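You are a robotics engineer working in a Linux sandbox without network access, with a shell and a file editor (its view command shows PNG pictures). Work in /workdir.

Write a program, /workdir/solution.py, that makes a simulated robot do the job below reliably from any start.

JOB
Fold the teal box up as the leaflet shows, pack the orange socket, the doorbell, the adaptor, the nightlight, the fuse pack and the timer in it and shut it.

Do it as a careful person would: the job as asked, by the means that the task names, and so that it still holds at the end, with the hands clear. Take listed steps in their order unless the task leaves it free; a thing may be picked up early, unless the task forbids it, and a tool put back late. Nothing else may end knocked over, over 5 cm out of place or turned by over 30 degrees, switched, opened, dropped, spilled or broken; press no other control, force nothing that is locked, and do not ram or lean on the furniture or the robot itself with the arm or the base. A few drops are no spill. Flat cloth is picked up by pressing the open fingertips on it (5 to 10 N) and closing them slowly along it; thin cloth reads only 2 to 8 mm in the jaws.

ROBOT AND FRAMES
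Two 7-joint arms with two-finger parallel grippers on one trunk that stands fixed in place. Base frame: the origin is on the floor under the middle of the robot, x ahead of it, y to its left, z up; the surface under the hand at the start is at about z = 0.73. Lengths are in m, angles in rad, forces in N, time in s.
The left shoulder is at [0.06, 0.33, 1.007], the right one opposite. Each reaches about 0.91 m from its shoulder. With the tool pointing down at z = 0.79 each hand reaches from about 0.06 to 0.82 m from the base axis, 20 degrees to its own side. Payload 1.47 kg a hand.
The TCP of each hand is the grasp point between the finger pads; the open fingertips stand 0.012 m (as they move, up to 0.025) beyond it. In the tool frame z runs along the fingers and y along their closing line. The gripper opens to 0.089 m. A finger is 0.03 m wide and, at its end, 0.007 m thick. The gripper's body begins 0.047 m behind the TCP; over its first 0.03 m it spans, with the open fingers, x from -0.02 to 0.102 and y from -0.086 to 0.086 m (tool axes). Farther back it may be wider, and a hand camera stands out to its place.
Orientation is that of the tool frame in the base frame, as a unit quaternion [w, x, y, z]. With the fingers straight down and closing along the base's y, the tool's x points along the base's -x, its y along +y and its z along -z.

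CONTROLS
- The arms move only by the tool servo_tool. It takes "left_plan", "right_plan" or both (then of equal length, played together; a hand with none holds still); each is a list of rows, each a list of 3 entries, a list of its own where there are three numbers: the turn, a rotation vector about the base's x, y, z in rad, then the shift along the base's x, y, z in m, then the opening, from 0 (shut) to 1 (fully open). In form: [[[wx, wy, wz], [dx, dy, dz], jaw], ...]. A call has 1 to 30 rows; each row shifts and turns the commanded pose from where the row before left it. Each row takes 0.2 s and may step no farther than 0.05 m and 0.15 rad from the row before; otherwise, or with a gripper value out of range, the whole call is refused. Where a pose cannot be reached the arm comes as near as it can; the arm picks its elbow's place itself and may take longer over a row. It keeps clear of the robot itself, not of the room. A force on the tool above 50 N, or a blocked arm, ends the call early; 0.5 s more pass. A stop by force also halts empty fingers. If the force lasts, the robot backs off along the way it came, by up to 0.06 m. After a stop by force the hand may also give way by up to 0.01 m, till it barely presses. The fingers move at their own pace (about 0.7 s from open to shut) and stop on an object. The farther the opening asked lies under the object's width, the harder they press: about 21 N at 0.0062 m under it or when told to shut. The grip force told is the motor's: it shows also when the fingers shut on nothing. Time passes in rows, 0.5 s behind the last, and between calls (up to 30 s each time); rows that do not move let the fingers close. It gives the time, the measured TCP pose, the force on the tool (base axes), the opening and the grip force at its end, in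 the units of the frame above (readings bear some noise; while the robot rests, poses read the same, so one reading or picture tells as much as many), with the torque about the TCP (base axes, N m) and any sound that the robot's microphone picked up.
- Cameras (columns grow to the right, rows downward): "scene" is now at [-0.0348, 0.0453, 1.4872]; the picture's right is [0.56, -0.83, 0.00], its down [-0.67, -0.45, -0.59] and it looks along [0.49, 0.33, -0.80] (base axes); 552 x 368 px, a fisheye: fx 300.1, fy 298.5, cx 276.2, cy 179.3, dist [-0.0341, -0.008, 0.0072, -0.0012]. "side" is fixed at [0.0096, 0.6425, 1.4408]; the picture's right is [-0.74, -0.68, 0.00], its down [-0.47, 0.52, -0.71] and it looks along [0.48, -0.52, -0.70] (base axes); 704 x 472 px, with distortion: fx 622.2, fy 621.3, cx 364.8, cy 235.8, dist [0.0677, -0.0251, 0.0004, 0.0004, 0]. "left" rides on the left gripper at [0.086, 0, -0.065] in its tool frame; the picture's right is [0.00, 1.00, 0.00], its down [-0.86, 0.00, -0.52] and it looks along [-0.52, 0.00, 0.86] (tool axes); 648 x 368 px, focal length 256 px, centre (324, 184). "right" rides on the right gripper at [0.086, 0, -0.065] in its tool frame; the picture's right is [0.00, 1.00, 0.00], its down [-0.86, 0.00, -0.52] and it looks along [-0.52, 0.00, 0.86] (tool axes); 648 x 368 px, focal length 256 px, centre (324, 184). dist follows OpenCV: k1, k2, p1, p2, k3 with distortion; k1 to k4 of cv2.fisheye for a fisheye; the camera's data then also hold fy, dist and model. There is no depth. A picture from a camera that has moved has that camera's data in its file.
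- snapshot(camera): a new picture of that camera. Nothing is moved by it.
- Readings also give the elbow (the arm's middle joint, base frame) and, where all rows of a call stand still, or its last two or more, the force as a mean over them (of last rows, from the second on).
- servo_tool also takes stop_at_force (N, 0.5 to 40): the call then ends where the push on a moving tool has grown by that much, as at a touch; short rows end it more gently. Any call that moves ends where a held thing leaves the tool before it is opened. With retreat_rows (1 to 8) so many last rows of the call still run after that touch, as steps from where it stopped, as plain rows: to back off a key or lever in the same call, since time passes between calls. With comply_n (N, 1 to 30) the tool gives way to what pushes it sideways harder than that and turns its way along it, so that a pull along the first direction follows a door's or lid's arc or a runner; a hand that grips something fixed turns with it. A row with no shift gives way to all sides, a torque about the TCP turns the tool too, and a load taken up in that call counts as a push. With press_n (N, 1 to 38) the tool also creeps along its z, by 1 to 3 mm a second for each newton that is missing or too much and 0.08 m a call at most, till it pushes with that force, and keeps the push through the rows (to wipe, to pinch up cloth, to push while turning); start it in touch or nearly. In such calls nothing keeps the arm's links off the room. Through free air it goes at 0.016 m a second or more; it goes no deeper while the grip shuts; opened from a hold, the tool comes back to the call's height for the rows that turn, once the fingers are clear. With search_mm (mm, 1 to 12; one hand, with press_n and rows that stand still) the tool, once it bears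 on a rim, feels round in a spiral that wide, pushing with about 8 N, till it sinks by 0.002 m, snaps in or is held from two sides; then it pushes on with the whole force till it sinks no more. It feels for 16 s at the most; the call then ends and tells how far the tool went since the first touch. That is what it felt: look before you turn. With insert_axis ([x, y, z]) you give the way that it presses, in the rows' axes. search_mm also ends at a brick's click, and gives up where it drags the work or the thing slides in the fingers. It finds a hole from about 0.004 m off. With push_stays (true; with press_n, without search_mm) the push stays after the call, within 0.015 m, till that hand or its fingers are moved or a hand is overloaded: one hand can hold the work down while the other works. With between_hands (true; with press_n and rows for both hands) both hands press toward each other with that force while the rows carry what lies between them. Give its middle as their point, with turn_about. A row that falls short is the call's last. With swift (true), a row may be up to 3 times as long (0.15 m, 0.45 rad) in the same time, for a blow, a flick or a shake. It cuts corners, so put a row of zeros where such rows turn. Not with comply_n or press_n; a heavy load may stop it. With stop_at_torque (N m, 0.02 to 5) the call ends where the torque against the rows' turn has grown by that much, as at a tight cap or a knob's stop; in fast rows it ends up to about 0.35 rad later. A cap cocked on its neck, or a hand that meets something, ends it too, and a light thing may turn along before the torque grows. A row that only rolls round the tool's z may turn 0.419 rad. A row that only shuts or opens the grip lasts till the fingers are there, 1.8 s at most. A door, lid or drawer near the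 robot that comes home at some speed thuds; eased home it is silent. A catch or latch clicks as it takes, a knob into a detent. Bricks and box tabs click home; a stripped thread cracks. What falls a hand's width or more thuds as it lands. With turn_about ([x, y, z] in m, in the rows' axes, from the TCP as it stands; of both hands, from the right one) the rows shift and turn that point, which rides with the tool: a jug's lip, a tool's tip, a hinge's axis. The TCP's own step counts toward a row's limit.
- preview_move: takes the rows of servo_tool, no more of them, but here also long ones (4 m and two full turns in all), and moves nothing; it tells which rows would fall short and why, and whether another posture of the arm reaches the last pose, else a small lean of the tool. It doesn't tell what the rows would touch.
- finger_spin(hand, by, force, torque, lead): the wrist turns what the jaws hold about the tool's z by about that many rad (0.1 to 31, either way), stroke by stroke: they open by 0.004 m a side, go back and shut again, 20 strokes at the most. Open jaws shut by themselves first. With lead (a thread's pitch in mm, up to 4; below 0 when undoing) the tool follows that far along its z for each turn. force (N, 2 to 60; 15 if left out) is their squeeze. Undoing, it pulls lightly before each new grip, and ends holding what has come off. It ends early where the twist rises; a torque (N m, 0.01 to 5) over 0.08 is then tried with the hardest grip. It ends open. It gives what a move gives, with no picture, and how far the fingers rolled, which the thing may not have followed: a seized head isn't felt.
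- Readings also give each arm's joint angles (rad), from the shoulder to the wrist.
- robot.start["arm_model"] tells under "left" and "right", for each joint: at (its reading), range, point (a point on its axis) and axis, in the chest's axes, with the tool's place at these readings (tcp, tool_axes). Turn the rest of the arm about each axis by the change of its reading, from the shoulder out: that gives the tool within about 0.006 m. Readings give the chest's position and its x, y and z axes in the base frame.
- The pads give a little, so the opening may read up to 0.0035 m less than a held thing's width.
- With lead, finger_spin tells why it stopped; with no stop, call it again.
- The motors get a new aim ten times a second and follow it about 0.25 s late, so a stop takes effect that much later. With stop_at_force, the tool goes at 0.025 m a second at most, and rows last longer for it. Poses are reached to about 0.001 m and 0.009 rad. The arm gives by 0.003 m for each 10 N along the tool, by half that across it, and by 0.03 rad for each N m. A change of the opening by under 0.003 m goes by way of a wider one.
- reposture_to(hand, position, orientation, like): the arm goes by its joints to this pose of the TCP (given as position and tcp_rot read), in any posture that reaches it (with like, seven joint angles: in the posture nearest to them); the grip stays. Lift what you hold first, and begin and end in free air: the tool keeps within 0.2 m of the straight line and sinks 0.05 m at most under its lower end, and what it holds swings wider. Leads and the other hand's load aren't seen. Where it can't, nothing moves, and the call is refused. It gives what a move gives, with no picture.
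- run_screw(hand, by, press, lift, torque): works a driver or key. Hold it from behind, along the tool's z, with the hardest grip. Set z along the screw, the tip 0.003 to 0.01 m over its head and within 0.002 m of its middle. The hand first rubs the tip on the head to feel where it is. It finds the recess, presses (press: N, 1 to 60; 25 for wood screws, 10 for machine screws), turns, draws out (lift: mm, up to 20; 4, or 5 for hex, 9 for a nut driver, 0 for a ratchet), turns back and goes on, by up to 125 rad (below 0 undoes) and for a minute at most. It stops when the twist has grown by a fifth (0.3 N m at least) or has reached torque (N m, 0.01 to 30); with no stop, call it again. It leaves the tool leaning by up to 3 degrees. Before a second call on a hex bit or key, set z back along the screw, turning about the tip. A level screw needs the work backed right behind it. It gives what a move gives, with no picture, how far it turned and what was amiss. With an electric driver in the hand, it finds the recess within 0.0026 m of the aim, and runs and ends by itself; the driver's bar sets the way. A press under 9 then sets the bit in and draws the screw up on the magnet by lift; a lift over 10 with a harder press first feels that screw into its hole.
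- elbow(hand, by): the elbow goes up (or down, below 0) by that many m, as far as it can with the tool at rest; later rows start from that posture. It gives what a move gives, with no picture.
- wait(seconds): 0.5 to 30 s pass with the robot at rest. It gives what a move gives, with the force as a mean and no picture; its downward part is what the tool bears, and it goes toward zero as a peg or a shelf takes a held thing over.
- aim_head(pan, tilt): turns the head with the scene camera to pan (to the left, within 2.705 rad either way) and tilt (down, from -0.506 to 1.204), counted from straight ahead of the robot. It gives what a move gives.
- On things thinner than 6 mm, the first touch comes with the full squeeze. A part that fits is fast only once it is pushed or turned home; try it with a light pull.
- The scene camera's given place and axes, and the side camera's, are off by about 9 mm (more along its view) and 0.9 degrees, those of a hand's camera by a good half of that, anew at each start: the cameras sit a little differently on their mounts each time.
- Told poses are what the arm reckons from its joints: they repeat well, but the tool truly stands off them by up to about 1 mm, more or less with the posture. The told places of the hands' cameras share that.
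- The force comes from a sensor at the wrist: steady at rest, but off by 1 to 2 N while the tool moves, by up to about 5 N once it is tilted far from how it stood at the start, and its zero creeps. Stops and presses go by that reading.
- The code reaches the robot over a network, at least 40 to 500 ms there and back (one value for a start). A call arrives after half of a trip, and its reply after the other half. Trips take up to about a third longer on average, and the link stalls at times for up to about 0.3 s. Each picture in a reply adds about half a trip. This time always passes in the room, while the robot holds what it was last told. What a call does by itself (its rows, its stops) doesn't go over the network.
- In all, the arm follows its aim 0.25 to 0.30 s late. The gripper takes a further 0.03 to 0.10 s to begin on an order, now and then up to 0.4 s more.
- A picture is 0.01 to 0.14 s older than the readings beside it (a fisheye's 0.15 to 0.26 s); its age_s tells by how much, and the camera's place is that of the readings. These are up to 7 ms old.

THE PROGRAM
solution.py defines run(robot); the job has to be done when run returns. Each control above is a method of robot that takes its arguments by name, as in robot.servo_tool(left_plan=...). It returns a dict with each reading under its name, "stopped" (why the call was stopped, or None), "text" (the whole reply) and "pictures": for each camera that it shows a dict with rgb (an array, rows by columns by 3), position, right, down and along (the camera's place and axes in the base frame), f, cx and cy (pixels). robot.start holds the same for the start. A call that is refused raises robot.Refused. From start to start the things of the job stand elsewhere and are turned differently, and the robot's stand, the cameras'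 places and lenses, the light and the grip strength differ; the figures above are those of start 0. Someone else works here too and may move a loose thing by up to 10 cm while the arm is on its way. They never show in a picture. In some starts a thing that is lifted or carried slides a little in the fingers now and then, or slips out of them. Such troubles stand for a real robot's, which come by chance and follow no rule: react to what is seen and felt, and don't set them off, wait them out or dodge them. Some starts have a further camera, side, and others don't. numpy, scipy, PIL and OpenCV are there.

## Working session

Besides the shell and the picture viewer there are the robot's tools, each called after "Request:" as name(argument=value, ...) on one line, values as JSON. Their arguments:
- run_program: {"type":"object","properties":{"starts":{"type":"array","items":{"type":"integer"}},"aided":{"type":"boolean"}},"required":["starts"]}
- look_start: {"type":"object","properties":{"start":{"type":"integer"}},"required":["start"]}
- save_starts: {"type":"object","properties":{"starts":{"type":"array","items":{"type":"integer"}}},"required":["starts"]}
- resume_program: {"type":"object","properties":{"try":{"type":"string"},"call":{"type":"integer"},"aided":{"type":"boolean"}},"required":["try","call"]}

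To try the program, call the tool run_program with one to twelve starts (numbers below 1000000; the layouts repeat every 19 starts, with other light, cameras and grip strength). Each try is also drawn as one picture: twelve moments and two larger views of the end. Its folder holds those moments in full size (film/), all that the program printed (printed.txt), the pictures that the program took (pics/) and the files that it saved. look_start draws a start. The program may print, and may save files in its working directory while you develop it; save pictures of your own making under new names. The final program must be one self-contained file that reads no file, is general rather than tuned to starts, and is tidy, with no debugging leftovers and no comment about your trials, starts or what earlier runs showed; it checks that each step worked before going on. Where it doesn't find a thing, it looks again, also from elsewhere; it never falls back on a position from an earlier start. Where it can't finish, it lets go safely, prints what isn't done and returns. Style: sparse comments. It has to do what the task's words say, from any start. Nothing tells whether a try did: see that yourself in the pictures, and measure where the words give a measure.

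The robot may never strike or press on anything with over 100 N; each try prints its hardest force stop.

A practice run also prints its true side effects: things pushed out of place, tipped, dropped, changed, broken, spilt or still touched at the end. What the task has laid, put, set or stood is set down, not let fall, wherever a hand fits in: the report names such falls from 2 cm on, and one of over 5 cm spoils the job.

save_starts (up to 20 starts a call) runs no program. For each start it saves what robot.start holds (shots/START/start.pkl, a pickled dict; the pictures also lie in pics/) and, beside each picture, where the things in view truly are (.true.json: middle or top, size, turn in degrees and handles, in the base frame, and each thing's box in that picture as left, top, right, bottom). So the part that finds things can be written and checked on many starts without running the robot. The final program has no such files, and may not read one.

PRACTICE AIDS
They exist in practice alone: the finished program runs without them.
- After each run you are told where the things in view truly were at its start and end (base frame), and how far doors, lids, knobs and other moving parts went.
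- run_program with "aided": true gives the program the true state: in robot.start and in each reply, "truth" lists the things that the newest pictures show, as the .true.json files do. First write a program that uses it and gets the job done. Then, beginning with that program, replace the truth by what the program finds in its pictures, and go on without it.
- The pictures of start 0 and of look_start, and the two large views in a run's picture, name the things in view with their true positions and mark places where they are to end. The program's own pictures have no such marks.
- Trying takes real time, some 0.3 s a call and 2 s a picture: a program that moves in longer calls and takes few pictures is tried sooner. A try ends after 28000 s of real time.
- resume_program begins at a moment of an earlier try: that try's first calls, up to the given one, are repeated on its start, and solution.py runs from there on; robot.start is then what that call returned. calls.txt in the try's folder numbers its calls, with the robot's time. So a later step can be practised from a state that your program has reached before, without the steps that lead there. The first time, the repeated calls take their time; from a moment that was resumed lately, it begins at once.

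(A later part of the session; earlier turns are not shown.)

View /workdir/runs/038_start9/film.png

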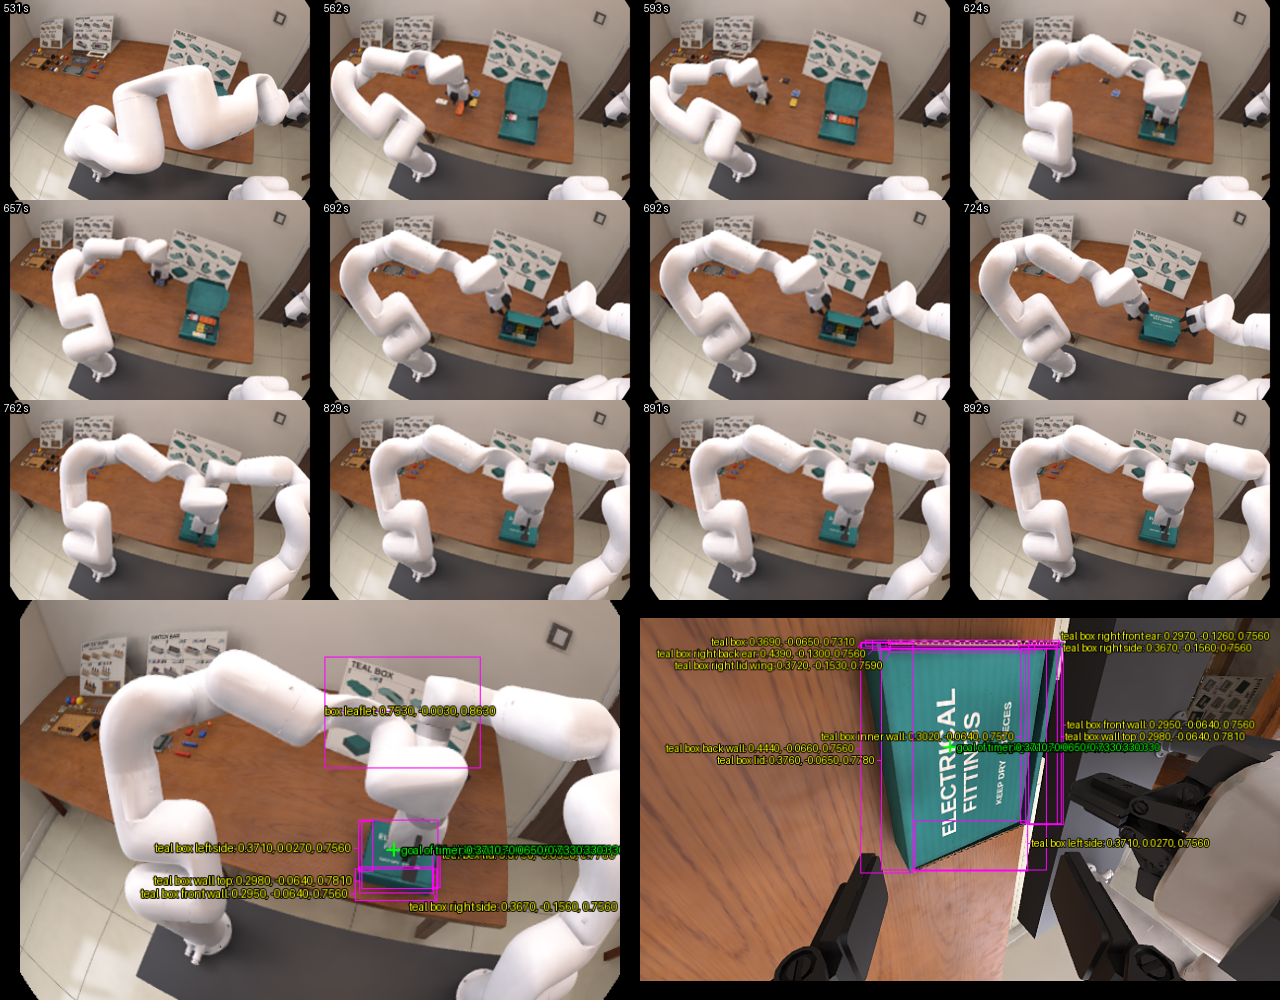

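```bash
cd /workdir && cat dev/lib0.py && cat dev/s1.py && echo ------022 && sed -n '/^def run/,$p' runs/022_start9/solution.py && echo ------023 && sed -n '/^def run/,$p' runs/023_start9/solution.py && echo ---025 && sed -n '/^def run/,$p' runs/025_start9/solution.py; echo ---019;  sed -n '/^def run/,$p' runs/019_start9/solution.py; echo ---014;  sed -n '/^def run/,$p' runs/014_start9/solution.py; echo ---036; sed -n '/^def run/,$p' runs/036_start9/solution.py; echo ---035; sed -n '/^def run/,$p' runs/035_start9/solution.py
```

```text
import numpy as np, json
from scipy.spatial.transform import Rotation as Rot
np.set_printoptions(precision=4, suppress=True, linewidth=200)
rad=np.radians
def log(*a):
    with open('log.txt','a') as f: print(*a,file=f)
def rot_of(q): return Rot.from_quat([q[1],q[2],q[3],q[0]]).as_matrix()
def rv(v): return Rot.from_rotvec(v).as_matrix()
def Rz(a): return rv([0,0,a])
def tool_rot(o):
    "o = (az, lean_x, lean_y) degrees: camera side azimuth and where the wrist leans"
    return rv([-rad(o[2]),rad(o[1]),0])@Rz(rad(o[0]))@np.diag([1.,-1,-1])
def ori_of(R):
    up=-R[:,2]; s=np.hypot(up[0],up[1]); a=np.arctan2(s,up[2])
    l=up[:2]/max(s,1e-9)*a
    x=(rv([-l[1],l[0],0]).T@R)[:,0]
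    az=np.degrees(np.arctan2(x[1],x[0]))
    if az<-165: az+=360
    return np.array([az,*np.degrees(l)])
H=('left','right')
class Bot:
    def __init__(s,robot):
        s.r=robot; s.st=robot.start; s.p={}; s.o={}; s.j={}
        for h in H:
            s.sync(h); s.j[h]=min(1.0,s.st[h+'_finger_gap']/0.0888)
            if s.j[h]<0.08: s.j[h]=0.0
        s.c=np.zeros(3); s.psi=0; s.truth={}
        s.take(s.st)
    def take(s,r):
        for t in r.get('truth',[]): s.truth[t['name']]=t
        return {t['name']:t for t in r.get('truth',[])}
    def frame(s):
        b=s.truth['teal box']; s.c=np.array([b['centre'][0],b['centre'][1],0.73]); s.psi=rad((b['yaw']%360)-180)
    def sync(s,h):
        s.p[h]=np.array(s.st[h+'_position']); s.o[h]=ori_of(rot_of(s.st[h+'_tcp_rot']))
    def W(s,p): return s.c+Rz(s.psi)@(np.array(p,float)/1000)
    def B(s,p): return Rz(s.psi).T@(np.array(p)-s.c)*1000
    def WO(s,o): return np.array([o[0]+np.degrees(s.psi),*(Rz(s.psi)[:2,:2]@np.array(o[1:],float))])
    def pose(s,p,o,off=(0,0,0)):
        o=s.WO(o); return s.W(p)-tool_rot(o)@(np.array(off)/1000),o
    def rows(s,h,way,step,turn=0.14):
        rows=[]; p,o=s.p[h],s.o[h]
        for q,oo,j in way:
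            oo=np.array(oo,float)
            n=int(max(1,np.ceil(np.linalg.norm(q-p)/step-1e-6),np.ceil((abs(oo[0]-o[0])+np.linalg.norm(oo[1:]-o[1:]))/np.degrees(turn))))
            for k in range(n):
                a,b=o+(oo-o)*k/n,o+(oo-o)*(k+1)/n
                rows.append([Rot.from_matrix(tool_rot(b)@tool_rot(a).T).as_rotvec().tolist(),((q-p)/n).tolist(),float(j)])
            p,o=q,oo; s.j[h]=j
        s.p[h],s.o[h]=p,o
        return rows
    def go(s,left=None,right=None,**kw):
        for k in range(4):
            why=s.go1(left,right,**kw)
            if not why or 'held thing' not in s.st['text']: return why
            near=lambda w,h: w and w[min(len(w)-1,1+int(np.argmin([np.linalg.norm(q[0]-s.p[h]) for q in w]))):]
            left,right=near(left,'left'),near(right,'right')
    def go1(s,left=None,right=None,step=0.04,rest=1,tag='',turn=0.14,**kw):
        plan={h:s.rows(h,w,step,turn) for h,w in (('left',left),('right',right)) if w}
        n=max(len(v) for v in plan.values())+rest
        for h,v in plan.items(): v+= [[[0,0,0],[0,0,0],float(s.j[h])]]*(n-len(v))
        for k in range(0,n,30):
            s.st=s.r.servo_tool(**{h+'_plan':v[k:k+30] for h,v in plan.items()},**kw)
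            if s.st['stopped']:
                for h in plan: s.sync(h)
                break
            for h in plan:
                if h+' hand out of reach' in s.st['text']: log('   SHORT',[l for l in s.st['text'].split('\n') if 'out of reach' in l])
        s.rep(tag,plan)
        return s.st['stopped']
    def press(s,h,n,rows=4,**kw):
        s.st=s.r.servo_tool(**{h+'_plan':[[[0,0,0],[0,0,0],float(s.j[h])]]*rows},press_n=n,push_stays=True,insert_axis=[0,0,-1],**kw)
        s.sync(h); s.rep('press',[h])
    def rel(s,h,d,j=None):
        return [(s.p[h]+Rz(s.psi)@np.array(d)/1000,s.o[h],s.j[h] if j is None else j)]
    def rep(s,tag,hands=H):
        t=f"[{s.st['time_s']:.1f}] {tag}"
        for h in hands:
            f=s.st.get(h+'_mean force',s.st[h+'_ft_force'])
            t+=f" |{h[0]} tcp {s.B(s.st[h+'_position']).round(1)} err {(s.B(s.st[h+'_position'])-s.B(s.p[h])).round(1)} F {(Rz(s.psi).T@f).round(1)} gap {s.st[h+'_finger_gap']*1000:.1f}"
        if len(hands)==1: t+=f" g{s.st[list(hands)[0]+'_gripper_force']:.0f}"
        for l in s.st['text'].split('\n'):
            if not l.startswith(('left','right','time','chest','head','truth')): t+=' || '+('touch' if 'as much as was asked' in l else l[:200])
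        log(t)
    def look(s,*cams):
        seen={}
        for c in cams or ('side',): seen.update(s.take(s.r.snapshot(camera=c)))
        b=s.truth['teal box']
        log('    ',b['centre'],b['yaw'],b['tilt'],{''.join(w[0] for w in n.split()[2:]):t['now'] for n,t in seen.items() if 'now' in t and abs(t['now'])>0.5})
def tipz(gap): return 12+np.sqrt(55**2-(gap/2-8.9)**2)-42.04
def corner(j,sx=-1,sy=-1): return np.array([15.*sx,44.4*j*sy,tipz(88.8*j)-1.5])
sg={'left':1,'right':-1}
def sides1(b):
    P=b.pose
    J=0.5; tip=corner(J)
    O=lambda h,l=8:(-90*sg[h],l*sg[h],35*sg[h])
    T=lambda h:b.B(b.st[h+'_position']+rot_of(b.st[h+'_tcp_rot'])@np.array(tip)/1000)
    F=lambda h:Rz(b.psi).T@b.st[h+'_ft_force']
    both=lambda f,**k:b.go(left=f('left'),right=f('right'),**k)
    both(lambda h:[(*P((100*sg[h],150*sg[h],200),(-90*sg[h],0,0)),J)],tag='up')
    both(lambda h:[(*P((147*sg[h],0,60),O(h),tip),J),(*P((147*sg[h],0,12),O(h),tip),J)],tag='over')
    for h in H:
        b.go(**{h:b.rel(h,(0,0,-20))},tag='touch',stop_at_force=3)
    both(lambda h:b.rel(h,(0,0,0.3)))
    p0={h:b.p[h].copy() for h in H}; z0={h:T(h)[2] for h in H}
    D=lambda h,x,z:(p0[h]+Rz(b.psi)@np.array([-sg[h]*(7+x),0,z])/1000,b.o[h],J)
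    x=0; dz={h:0 for h in H}; last=0
    arc=lambda z:48.5-np.sqrt(48.5**2-z*z)
    for f,z in [(0,0),(6,0),(10,0),(14,5),(19,7),(21,9),(20,14),(17,20),(13,26),(9,33)]:
        f0=(F('left')[0]-F('right')[0])/2
        if f: x+=(f-f0)/1.5+arc(z)-arc(last)
        last=z
        both(lambda h:[D(h,x,z+dz[h])],step=0.01,rest=0,tag=f'{f},{z} x{x:.1f}')
        for h in H: dz[h]+=0.9*(z-(T(h)[2]-z0[h]))*(f>0)
    b.look('side')
    both(lambda h:[D(h,-7,20)],step=0.01)
    b.look('side'); b.frame()

def hold(b,t):
    while t>0: b.st=b.r.wait(seconds=min(t,30)); t-=30
    b.rep('held')

def sides2(b,amax=140,t=120):
    P=b.pose
    both=lambda f,**k:b.go(left=f('left'),right=f('right'),**k)
    J=0.36; tip=corner(J)
    def at(h,a):
        if a<=90:
            u=91.5+48.5*np.cos(rad(a))+1.5*np.sin(rad(a)); z=1.5+48.5*np.sin(rad(a))-10
            u-=9*np.tan(rad(10))
        else:
            u=91.5+38*np.cos(rad(a))+1.5*np.sin(rad(a)); z=1.5+38*np.sin(rad(a))-1.5*np.cos(rad(a))
        return (*P((u*sg[h],0,max(z,5)),(-90*sg[h],np.interp(a,[0,90,160],[14,10,20])*sg[h],30*sg[h]),tip),J)
    both(lambda h:[(*P((150*sg[h],0,25),(-90*sg[h],14*sg[h],30*sg[h]),tip),J)],rest=3)
    both(lambda h:[(*P((146*sg[h],0,6),(-90*sg[h],14*sg[h],30*sg[h]),tip),J)])
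    both(lambda h:[at(h,x) for x in list(np.arange(18,amax,6))+[amax]],rest=2,tag=f'a{amax}')
    b.look('side')
    for k in range(t//30): hold(b,30)
    both(lambda h:[at(h,x) for x in np.arange(amax,65,-8)],rest=2,tag=f'back')
    both(lambda h:b.rel(h,(5*sg[h],0,70)))
    b.look('side'); b.frame()

def ear(b,su,sv,amax=150,t=0):
    P=b.pose
    fold,hold_=('left','right') if sv>0 else ('right','left')
    oh=(90*sv,0,-30*sv); of=(-90*sv,0,30*sv)
    tipc=(0,0,25)
    b.go(**{hold_:[(*P((93*su,-40*sv,100),oh,tipc),0.45)],fold:[(*P((126*su,105*sv,100),of,tipc),0)]},tag='over')
    b.go(**{hold_:[(*P((93*su,-30*sv,50),oh,tipc),0.45),(*P((91.5*su,-30*sv,24),oh,tipc),0.45)],fold:[(*P((126*su,105*sv,50),of,tipc),0),(*P((126*su,105*sv,28),of,tipc),0)]},step=0.02)
    b.go(**{hold_:b.rel(hold_,(0,0,0),0)},tag='pinch')
    def at(a):
        d=np.array([-su*np.sin(rad(a)),sv*np.cos(rad(a))]); n=np.array([su*np.cos(rad(a)),sv*np.sin(rad(a))])
        c=np.array([91.5*su,71*sv])+36*d
        c=c+n*1.5+np.array([np.tanh(n[0]*4)*9,13*sv*np.tanh(abs(n[1])*2.5)])
        return (*P((c[0],c[1],28),of,tipc),0)
    b.go(**{fold:[at(a) for a in list(np.arange(0,amax,8))+[amax]]},rest=2,tag='ear')
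    b.look('side',fold)
    if t: hold(b,t)
    b.go(**{fold:[at(a) for a in np.arange(amax,60,-12)]+[(*P((60*su,115*sv,100),of,tipc),0)]},tag='back')
    b.go(**{hold_:b.rel(hold_,(0,0,0),0.45)},tag='open')
    b.go(**{hold_:[(*P((91.5*su,-40*sv,100),oh,tipc),0.45)]})
    b.look('side'); b.frame()

def dirn(a): return np.array([np.cos(rad(a)),np.sin(rad(a))])
def front1(b,U=0,lift=35):
    P=b.pose; h='left'
    oh=(-90,0,-22); tipc=(0,0,25); V=-22
    C=(0,7,25); K=(0,13,11)
    def at(t):
        o=(0,0,np.interp(t,[0,45,100],[30,30,10]))
        k=np.array([74.5,1.5])+97*dirn(t); c=np.array([74.5,1.5])+80*dirn(t)+1.5*dirn(t-90)
        w=np.interp(t,[45,70],[0,1])
        return ((1-w)*P((U,*k),o,K)[0]+w*P((U,*c),o,C)[0],b.WO(o),0)
    b.go(right=[(*P((93,V-10,120),(90,0,0),tipc),0.45),(*P((93,V-10,120),oh,tipc),0.45)],left=[(*P((0,170,120),(0,0,0),tipc),0),(*P((U,190,80),(0,0,30),K),0)],tag='over')
    b.go(right=[(*P((93,V,50),oh,tipc),0.45),(*P((91.5,V,24),oh,tipc),0.45)],left=[(*P((U,190,21),(0,0,30),K),0)],step=0.02)
    b.go(right=b.rel('right',(0,0,0),0),tag='pinch')
    down=b.rel('right',(0,0,0))
    b.go(right=b.rel('right',(-3,0,lift)),step=0.015,tag='lift')
    b.look('left')
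    b.go(left=[at(12)],step=0.008,tag='in')
    b.go(left=[at(t) for t in range(16,45,4)],right=down,step=0.008,tag='44')
    b.look('left')
    b.go(left=[at(t) for t in range(50,101,5)],tag='100')
    b.look('left')
    def tip(v,z,gap,lean=0):
        "pad-side tip corner of the inner finger at (v,z)"
        return (*P((U,v,z),(0,0,lean),(0,gap/2,tipz(gap))),gap/88.8)
    b.go(left=[tip(58,78,0,8),tip(50,72,0,6),tip(44,65,0,3),tip(40,58,0),tip(39,56,0,-3)],tag='172')
    b.look('left')
    b.go(left=[tip(39,56,g,-3) for g in (8,16,24,32,40,48,56)],rest=2,tag='open')
    b.look('left')
    b.go(left=[tip(39,51,56),tip(39,45,56)],tag='190')
    b.look('left')
    b.go(left=[tip(39,44,50),tip(39,43,44),tip(40,40,39)],tag='200')
    b.look('left')
    b.go(left=[tip(42,35,35),tip(46,30,31),tip(52,25,25)],tag='235')
    b.look('left')
    b.go(left=[tip(57,22,19),tip(62,20,14)],tag='260')
    b.look('left')
    b.go(left=[(*P((U,71.5,18),(0,0,0),tipc),0)],rest=4,tag='pinch')
    b.look('left')
    b.go(left=b.rel(h,(0,0,0),0.45),right=b.rel('right',(0,0,0),0.45),rest=3,tag='open')
    b.go(left=b.rel(h,(0,0,100),0.45),right=b.rel('right',(0,0,100),0.45))
    b.look('side','left')

def back1(b,tilt=8):
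    P=b.pose; tipc=(0,0,25)
    def holder(t,j=0,z=16):
        d=np.array([71.5-76,z]); c,s=np.cos(rad(t)),np.sin(rad(t))
        return (*P((0,76+d[0]*c+d[1]*s,-d[0]*s+d[1]*c),(0,0,t),tipc),j)
    K=(0,-13,11); C=(0,-7,25); o=(0,0,-45)
    def at(t):
        d=np.array([-np.cos(rad(t)),np.sin(rad(t))]); n=np.array([-np.sin(rad(t)),-np.cos(rad(t))])
        k=np.array([-74,1.5])+212*d+1.5*n; c=np.array([-74,1.5])+np.interp(t,[60,90],[195,165])*d+1.5*n
        w=np.interp(t,[45,70],[0,1])
        return ((1-w)*P((0,*k),o,K)[0]+w*P((0,*c),o,C)[0],b.WO(o),0)
    b.go(left=[holder(0,0.4,80)],right=[(*P((0,-200,150),(0,0,0),tipc),0),(*P((0,-325,80),o,K),0)],tag='over')
    b.go(left=[holder(0,0.4)],right=[(*P((0,-325,28),o,K),0)],step=0.02)
    b.go(left=[holder(0)],rest=2,tag='pinch')
    b.go(left=[holder(t) for t in (2,4,6,tilt)],tag='tilt')
    b.look('right','side')
    b.go(right=[at(7)],step=0.012,tag='in')
    b.look('right')
    b.go(left=[holder(t) for t in (6,4,2,0)],right=[at(t) for t in range(10,41,5)],tag='40')
    b.look('right','side')
    b.go(right=[at(t) for t in range(45,91,5)],tag='90')
    b.look('right','side')
    b.go(right=[at(t) for t in (95,100,105)],tag='105')
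    b.look('right','side')
    hold(b,30)
    b.go(right=[at(t) for t in range(100,39,-10)],tag='back')
    b.look('right','side')

def d_(e): return np.array([-np.cos(rad(e)),np.sin(rad(e))])
def chain(e1,e2,s=138): return np.array([-74,1.5])+49*d_(e1)+s*d_(e2)
def flap1(b,U=0):
    P=b.pose; tipc=(0,0,25)
    def grip(e1,e2,f,r,gap,j=None):
        return (*P((U,*(chain(e1,e2)+r*d_(e2+f))),(0,0,e2+f-90),(0,0,tipz(gap))),gap/88.8 if j is None else j)
    b.go(right=[(*P((U,-290,170),(0,0,-40),tipc),0),grip(44,51,1,70,70)],rest=3,tag='over')
    b.go(right=[grip(44,51,1,10,70)],step=0.02)
    b.look('right','side')
    b.go(right=[grip(44,51,1,10,g) for g in (60,50,40,30,20,10,0)],rest=2,tag='pinch')
    b.look('right')
    b.go(right=[grip(np.interp(f,[0,115],[44,33]),np.interp(f,[0,115],[52,46]),f,10,0) for f in range(5,116,5)],tag='roll')
    b.look('right','side')
    hold(b,5)
    b.go(right=[grip(np.interp(f,[60,115],[42,33]),np.interp(f,[60,115],[52,46]),f,10,0) for f in range(110,59,-5)],tag='unroll')
    b.go(right=[grip(42,52,60,10,30)],rest=3)
    b.go(right=[grip(42,52,60,70,30)],rest=1)
    b.look('right','side')

def lidpose(b,U,e1,e2,s,n,gap,lean=0,az=0,j=None):
    "finger tips' middle at (U,s,n) of the lid, tool along the lid, leaning in its plane"
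    q=chain(e1,e2,s)+n*d_(e2+90)
    R=rv([-rad(e2-90),0,0])@tool_rot((az,lean,0))
    o=ori_of(R)
    if az<-90 and o[0]>0: o[0]-=360
    return (*b.pose((U,*q),o,(0,0,tipz(gap))),gap/88.8 if j is None else j)
def flap2(b,U=25):
    L=lambda *a,**k:lidpose(b,U,*a,**k)
    b.go(right=[L(44,51,215,6,36),L(44,51,165,6,36)],rest=2,tag='over')
    b.look('right')
    b.go(right=[L(44,51,140,6,36)],step=0.008,tag='140')
    b.look('right')
    b.go(right=[L(44,51,120,6,36)],step=0.008,tag='120')
    b.look('right')
    b.go(right=[L(44,51,95,9,34)],step=0.008,tag='95')
    b.look('right')
    b.go(right=[L(np.interp(e,[51,90],[44,46]),e,95,10,30,lean=(e-51)/2) for e in (60,70,80,90)],tag='up')
    b.look('right')
    b.go(right=[L(46,90,95,g/2-3,g,lean=20) for g in (24,16,8)]+[L(46,90,95,1,6,lean=20,j=0)],rest=2,tag='shut')
    b.look('right','side')
def wing(b,h,su,amax=158,t=15):
    P=b.pose; v0,z=chain(46,90,97)
    def at(a,r=None,back=0,dz=0):
        r=r or np.interp(a,[20,70],[35,30])
        o=(-90,su*np.interp(a,[0,100],[15,30]),np.interp(a,[30,120],[0,20]))
        d=np.array([su*np.cos(rad(a)),np.sin(rad(a))]); m=np.array([su*np.sin(rad(a)),-np.cos(rad(a))])
        c=np.array([87*su,v0])+r*d+(1.5+back)*m
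        return (*P((*c,z+dz),o,(-16*np.tanh(3*np.cos(rad(a))),7*su,24)),0)
    b.go(**{h:[at(0,back=15,dz=110)]},tag='over')
    b.go(**{h:[at(0,back=15)]})
    b.go(**{h:[at(a) for a in range(0,41,8)]},tag='40'); b.look('side',h)
    b.go(**{h:[at(a) for a in range(48,97,8)]},tag='96'); b.look('side',h)
    b.go(**{h:[at(a) for a in range(104,amax,8)]+[at(amax)]},rest=2,tag='max'); b.look('side',h)
    hold(b,t)
    b.go(**{h:[at(a) for a in range(amax,80,-12)]+[at(80,back=15),at(80,back=15,dz=110)]},tag='back'); b.look('side',h)
------022
def run(robot):
    b=Bot(robot); b.look('side'); b.frame(); P=b.pose; U=0; tipc=(0,0,25); h='left'
    def tip(v,z,gap,lean=0,j=None):
        return (*P((U,v,z),(0,0,lean),(0,gap/2,tipz(gap))),gap/88.8 if j is None else j)
    b.j['right']=0
    b.go(left=[tip(39,43,45),tip(40,38,41),tip(42,32,38)],tag='215')
    b.go(left=[tip(45,26,35),tip(47,20,32),tip(48,13,32),tip(49,7,32)],tag='240')
    b.look('left')
    b.go(left=[tip(52,7.5,26),tip(55,8,21,0,0)],rest=4,tag='shut')
    b.look('left')
    for v,z,g,l in [(57,9,19,0),(59,10,17,0),(61,11,15,0),(63,12,13,0),(65,12,11,0)]:
        b.go(left=[tip(v,z,g,l,0)],rest=3,tag=str(g))
        b.look('left')
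    b.go(left=b.rel(h,(0,0,0),0.45),right=b.rel('right',(0,0,0),0.45),rest=3,tag='open')
    b.go(left=b.rel(h,(0,0,100),0.45),right=b.rel('right',(0,0,100),0.45))
    b.look('side','left')
------023
def run(robot):
    b=Bot(robot); b.look('side'); b.frame(); P=b.pose; U=0; tipc=(0,0,25); h='left'
    b.go(left=[(*P((0,71.5,70),(0,0,0),tipc),0)],rest=3,tag='over')
    b.go(left=[(*P((0,71.5,57),(0,0,0),tipc),0)],tag='over')
    b.go(left=b.rel(h,(0,0,-12)),stop_at_force=3,tag='touch')
    b.look('left')
    for k in range(6):
        b.go(left=b.rel(h,(0,0,-1.2)),rest=2,tag='down')
        b.look('left')
    b.go(left=b.rel(h,(0,0,40)),tag='up')
    b.look('left')
    print(b.st['text'])
---025
def run(robot):
    b=Bot(robot); b.look('side'); b.frame(); P=b.pose; U=0; tipc=(0,0,25); h='left'
    b.go(left=b.rel('left',(0,40,40)),right=b.rel('right',(0,-60,20)))
    b.go(left=[(*P((0,80,150),(-90,0,0),tipc),0)],right=[(*P((90,-110,150),(90,0,0),tipc),0)])
    ear(b,1,-1,160,15); ear(b,-1,-1,165,15)
    b.go(left=[(*P((0,80,150),(-90,0,0),tipc),0)],right=[(*P((0,-150,150),(90,0,0),tipc),0)])
    b.look('side','left','right')
    back1(b)
---019
def run(robot):
    b=Bot(robot); b.look('side'); b.frame()
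    for su,sv in [(1,-1),(-1,-1),(1,1),(-1,1)]: ear(b,su,sv)
    front1(b)
---014
def run(robot):
    b=Bot(robot); b.frame()
    sides1(b)
    sides2(b)
    for su,sv in [(1,-1),(-1,-1),(1,1),(-1,1)]: ear(b,su,sv)
    front1(b)
---036
def run(robot):
    a=Dbg(robot); a.look('side','scene'); box=a.box()
    a.move(right=Pose(np.array([0.35,-0.42,1.0]),aim(0),0))
    goal=Frame.on_table(0.38,-0.06,90)
    turn_box(a,box,goal,-30); leave_front(a,goal,-30)
    a.move(left=a.shifted('left',(0,0,100)))
    a.look('side','scene'); box=a.box()
    pack(a,box)
    a.look('side','scene'); box=a.box()
    shut_lid(a,box)
---035
def run(robot):
    a=Dbg(robot); a.look('side','scene'); box=a.box()
    a.move(right=box.pose((0,-330,250),aim(0)))
    fold_wings(a,box)
    leave_front(a,box); take_front(a,box,-30)
    fold_flap(a,box); squeeze_flap(a,box)
    a.move(right=Pose(np.array([0.35,-0.42,1.0]),aim(0),0))
    goal=Frame.on_table(0.38,-0.06,90)
    turn_box(a,box,goal,-30); leave_front(a,goal,-30)
    a.move(left=a.shifted('left',(0,0,100)))
    a.look('side','scene'); box=a.box()
    pack(a,box)
    a.look('side','scene'); box=a.box()
    shut_lid(a,box)
```

```bash
cd /workdir; cat dev/cam.py; cat dev/show.py; cat dev/L; ls runs/038_start9 runs/038_start9/pics | head -40; cat shots/0/pics/000_left.json; python3 - <<'E'
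import pickle
s=pickle.load(open('shots/0/start.pkl','rb'))
print(s.keys()); print(s['arm_model']); print({k:{a:(b if a!='rgb' else b.shape) for a,b in v.items()} for k,v in s['pictures'].items()})
E
```

```text
import numpy as np, cv2
def project(c,P):
    Q=np.asarray(P)-np.asarray(c['position'])
    z=Q@np.asarray(c['along']); x=Q@np.asarray(c['right']); y=Q@np.asarray(c['down'])
    d=c.get('dist'); fy=c.get('fy',c['f'])
    if d is not None and len(d)==4:
        r=np.hypot(x,y)+1e-12; t=np.arctan2(r,z); t2=t*t
        s=t*(1+t2*(d[0]+t2*(d[1]+t2*(d[2]+t2*d[3]))))/r; x,y=x*s,y*s
    else:
        z=np.where(z>1e-3,z,1e-3); x,y=x/z,y/z
        if d is not None:
            r2=np.minimum(x*x+y*y,1.0); k=1+r2*(d[0]+r2*(d[1]+r2*d[4]))
            x,y=x*k+2*d[2]*x*y+d[3]*(r2+2*x*x),y*k+d[2]*(r2+2*y*y)+2*d[3]*x*y
    return np.stack([c['f']*x+c['cx']-.5,fy*y+c['cy']-.5],-1)
"show.py RUN [names or -N] : montage of a run's pictures into tmp/a.png"
import sys,glob,os,numpy as np
from PIL import Image,ImageDraw
a=sys.argv[1:]
d=sorted(glob.glob('/workdir/runs/*'))[-1] if a[0]=='last' else sorted(glob.glob('/workdir/runs/%s*'%a[0]))[0]
fs=sorted(glob.glob(d+'/pics/*.png'))
cols=3; W=648; crop=None; sel=[]
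for x in a[1:]:
    if x.startswith('c='): cols=int(x[2:])
    elif x.startswith('w='): W=int(x[2:])
    elif x.startswith('crop='): crop=tuple(map(int,x[5:].split(',')))
    elif x.startswith('-'): sel+=fs[int(x):]
    else: sel+=[f for f in fs if x in os.path.basename(f) and (x.startswith('000') or not os.path.basename(f).startswith('000'))]
ims=[]
for f in sel:
    im=Image.open(f).convert('RGB')
    if crop: im=im.crop(crop)
    im=im.resize((W,int(im.height*W/im.width)),Image.LANCZOS)
    ImageDraw.Draw(im).text((4,4),os.path.basename(f),fill=(255,255,0)); ims.append(im)
h=max(i.height for i in ims); cols=min(cols,len(ims))
o=Image.new('RGB',(W*cols,h*-(-len(ims)//cols)))
for k,im in enumerate(ims): o.paste(im,(k%cols*W,k//cols*h))
o.save('/workdir/tmp/a.png'); print(d,len(ims),o.size)
#!/bin/bash
d=$(ls -d /workdir/runs/* | tail -1); cat $d/log.txt | cut -c1-${1:-220} | sed 's/  */ /g; s/\[ /[/g'; tail -5 $d/printed.txt; date
runs/038_start9:
calls.txt
film
film.png
log.txt
pics
printed.txt
solution.py

runs/038_start9/pics:
401_side.json
401_side.png
402_side.json
402_side.png
403_scene.json
403_scene.png
407_left.json
407_left.png
408_right.json
408_right.png
409_side.json
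409_side.png
411_right.json
411_right.png
412_side.json
412_side.png
414_left.json
414_left.png
415_right.json
415_right.png
416_side.json
416_side.png
418_left.json
418_left.png
419_right.json
419_right.png
420_side.json
420_side.png
422_left.json
422_left.png
{"position": [0.3563, 0.4636, 1.0756], "right": [-0.001, 1.0, -0.0003], "down": [0.8569, 0.0011, 0.5154], "along": [0.5154, 0.0003, -0.8569], "f": 256.2, "cx": 324.0, "cy": 184.0, "age_s": 0.048}dict_keys(['stopped', 'text', 'time_s', 'left_position', 'left_tcp_rot', 'left_ft_force', 'left_torque', 'left_finger_gap', 'left_gripper_force', 'left_joint angles', 'left_elbow', 'right_position', 'right_tcp_rot', 'right_ft_force', 'right_torque', 'right_finger_gap', 'right_gripper_force', 'right_joint angles', 'right_elbow', 'chest position', 'chest axes', 'head pan, tilt', 'pictures', 'arm_model'])
{'left': {'at': [-0.78348, -0.26459, 0.4023, 2.16526, 0.10908, 1.2233, 2.71119], 'range': [[-3.05433, 3.05433], [-2.02458, 2.05949], [-3.05433, 3.05433], [-0.05236, 3.15905], [-3.05433, 3.05433], [-1.65806, 3.10669], [-3.05433, 3.05433]], 'point': [[0.06, 0.33, 0.0], [0.06, 0.33, 0.0], [0.0057, 0.2759, 0.2828], [0.0533, 0.2943, 0.2954], [0.3731, 0.4321, 0.251], [0.3731, 0.4321, 0.251], [0.4421, 0.4639, 0.154]], 'axis': [[0.0, 0.0, -1.0], [-0.7058, 0.7085, 0.0], [0.1853, 0.1846, -0.9652], [-0.3817, 0.9186, 0.1024], [-0.854, -0.3929, 0.3411], [-0.4179, 0.9085, 0.0001], [0.0005, 0.0001, 1.0]], 'slides': [False, False, False, False, False, False, False], 'tcp': [0.4421, 0.4639, 0.0042], 'tool_axes': [[-1.0, -0.0007, 0.0005], [-0.0007, 1.0, -0.0001], [-0.0005, -0.0001, -1.0]]}, 'right': {'at': [0.74211, 0.34051, 0.08884, 1.46049, -0.03019, 1.34233, -2.30977], 'range': [[-3.05433, 3.05433], [-2.02458, 2.05949], [-3.05433, 3.05433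], [-0.05236, 3.15905], [-3.05433, 3.05433], [-1.65806, 3.10669], [-3.05433, 3.05433]], 'point': [[0.06, -0.33, 0.0], [0.06, -0.33, 0.0], [0.1321, -0.2639, 0.2762], [0.1653, -0.2271, 0.2587], [0.4033, 0.0311, 0.2565], [0.4033, 0.0311, 0.2565], [0.4545, 0.0873, 0.1594]], 'axis': [[0.0, 0.0, 1.0], [-0.6758, 0.7371, 0.0], [0.2462, 0.2257, 0.9426], [-0.7348, 0.6777, 0.0296], [0.6554, 0.7205, -0.2268], [-0.7397, 0.6729, 0.0001], [-0.0003, -0.0001, -1.0]], 'slides': [False, False, False, False, False, False, False], 'tcp': [0.4544, 0.0872, 0.0096], 'tool_axes': [[-1.0, -0.0008, 0.0003], [-0.0008, 1.0, -0.0001], [-0.0003, -0.0001, -1.0]]}}
{'scene': {'position': array([-0.0348,  0.0453,  1.4872]), 'right': array([ 0.5596, -0.8287,  0.    ]), 'down': array([-0.6669, -0.4503, -0.5937]), 'along': array([ 0.492 ,  0.3323, -0.8047]), 'f': 300.1, 'cx': 276.2, 'cy': 179.3, 'fy': 298.5, 'dist': array([-0.0341, -0.008 ,  0.0072, -0.0012]), 'model': 'fisheye', 'age_s': 0.203, 'rgb': (368, 552, 3)}, 'right': {'position': array([0.3683, 0.0875, 1.0809]), 'right': array([-1.3e-03,  1.0e+00, -2.0e-04]), 'down': array([0.8569, 0.0013, 0.5154]), 'along': array([ 5.154e-01,  4.000e-04, -8.569e-01]), 'f': 256.2, 'cx': 324.0, 'cy': 184.0, 'age_s': 0.031, 'rgb': (368, 648, 3)}, 'left': {'position': array([0.3563, 0.4636, 1.0756]), 'right': array([-1.e-03,  1.e+00, -3.e-04]), 'down': array([0.8569, 0.0011, 0.5154]), 'along': array([ 5.154e-01,  3.000e-04, -8.569e-01]), 'f': 256.2, 'cx': 324.0, 'cy': 184.0, 'age_s': 0.048, 'rgb': (368, 648, 3)}, 'side': {'position': array([0.0096, 0.6425, 1.4408]), 'right': array([-0.7371, -0.6758,  0.    ]), 'down': array([-0.4748,  0.5178, -0.7116]), 'along': array([ 0.4809, -0.5245, -0.7025]), 'f': 622.2, 'cx': 364.8, 'cy': 235.8, 'fy': 621.3, 'dist': array([ 0.0677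, -0.0251,  0.0004,  0.0004,  0.    ]), 'model': 'radial', 'age_s': 0.035, 'rgb': (472, 704, 3)}}
```

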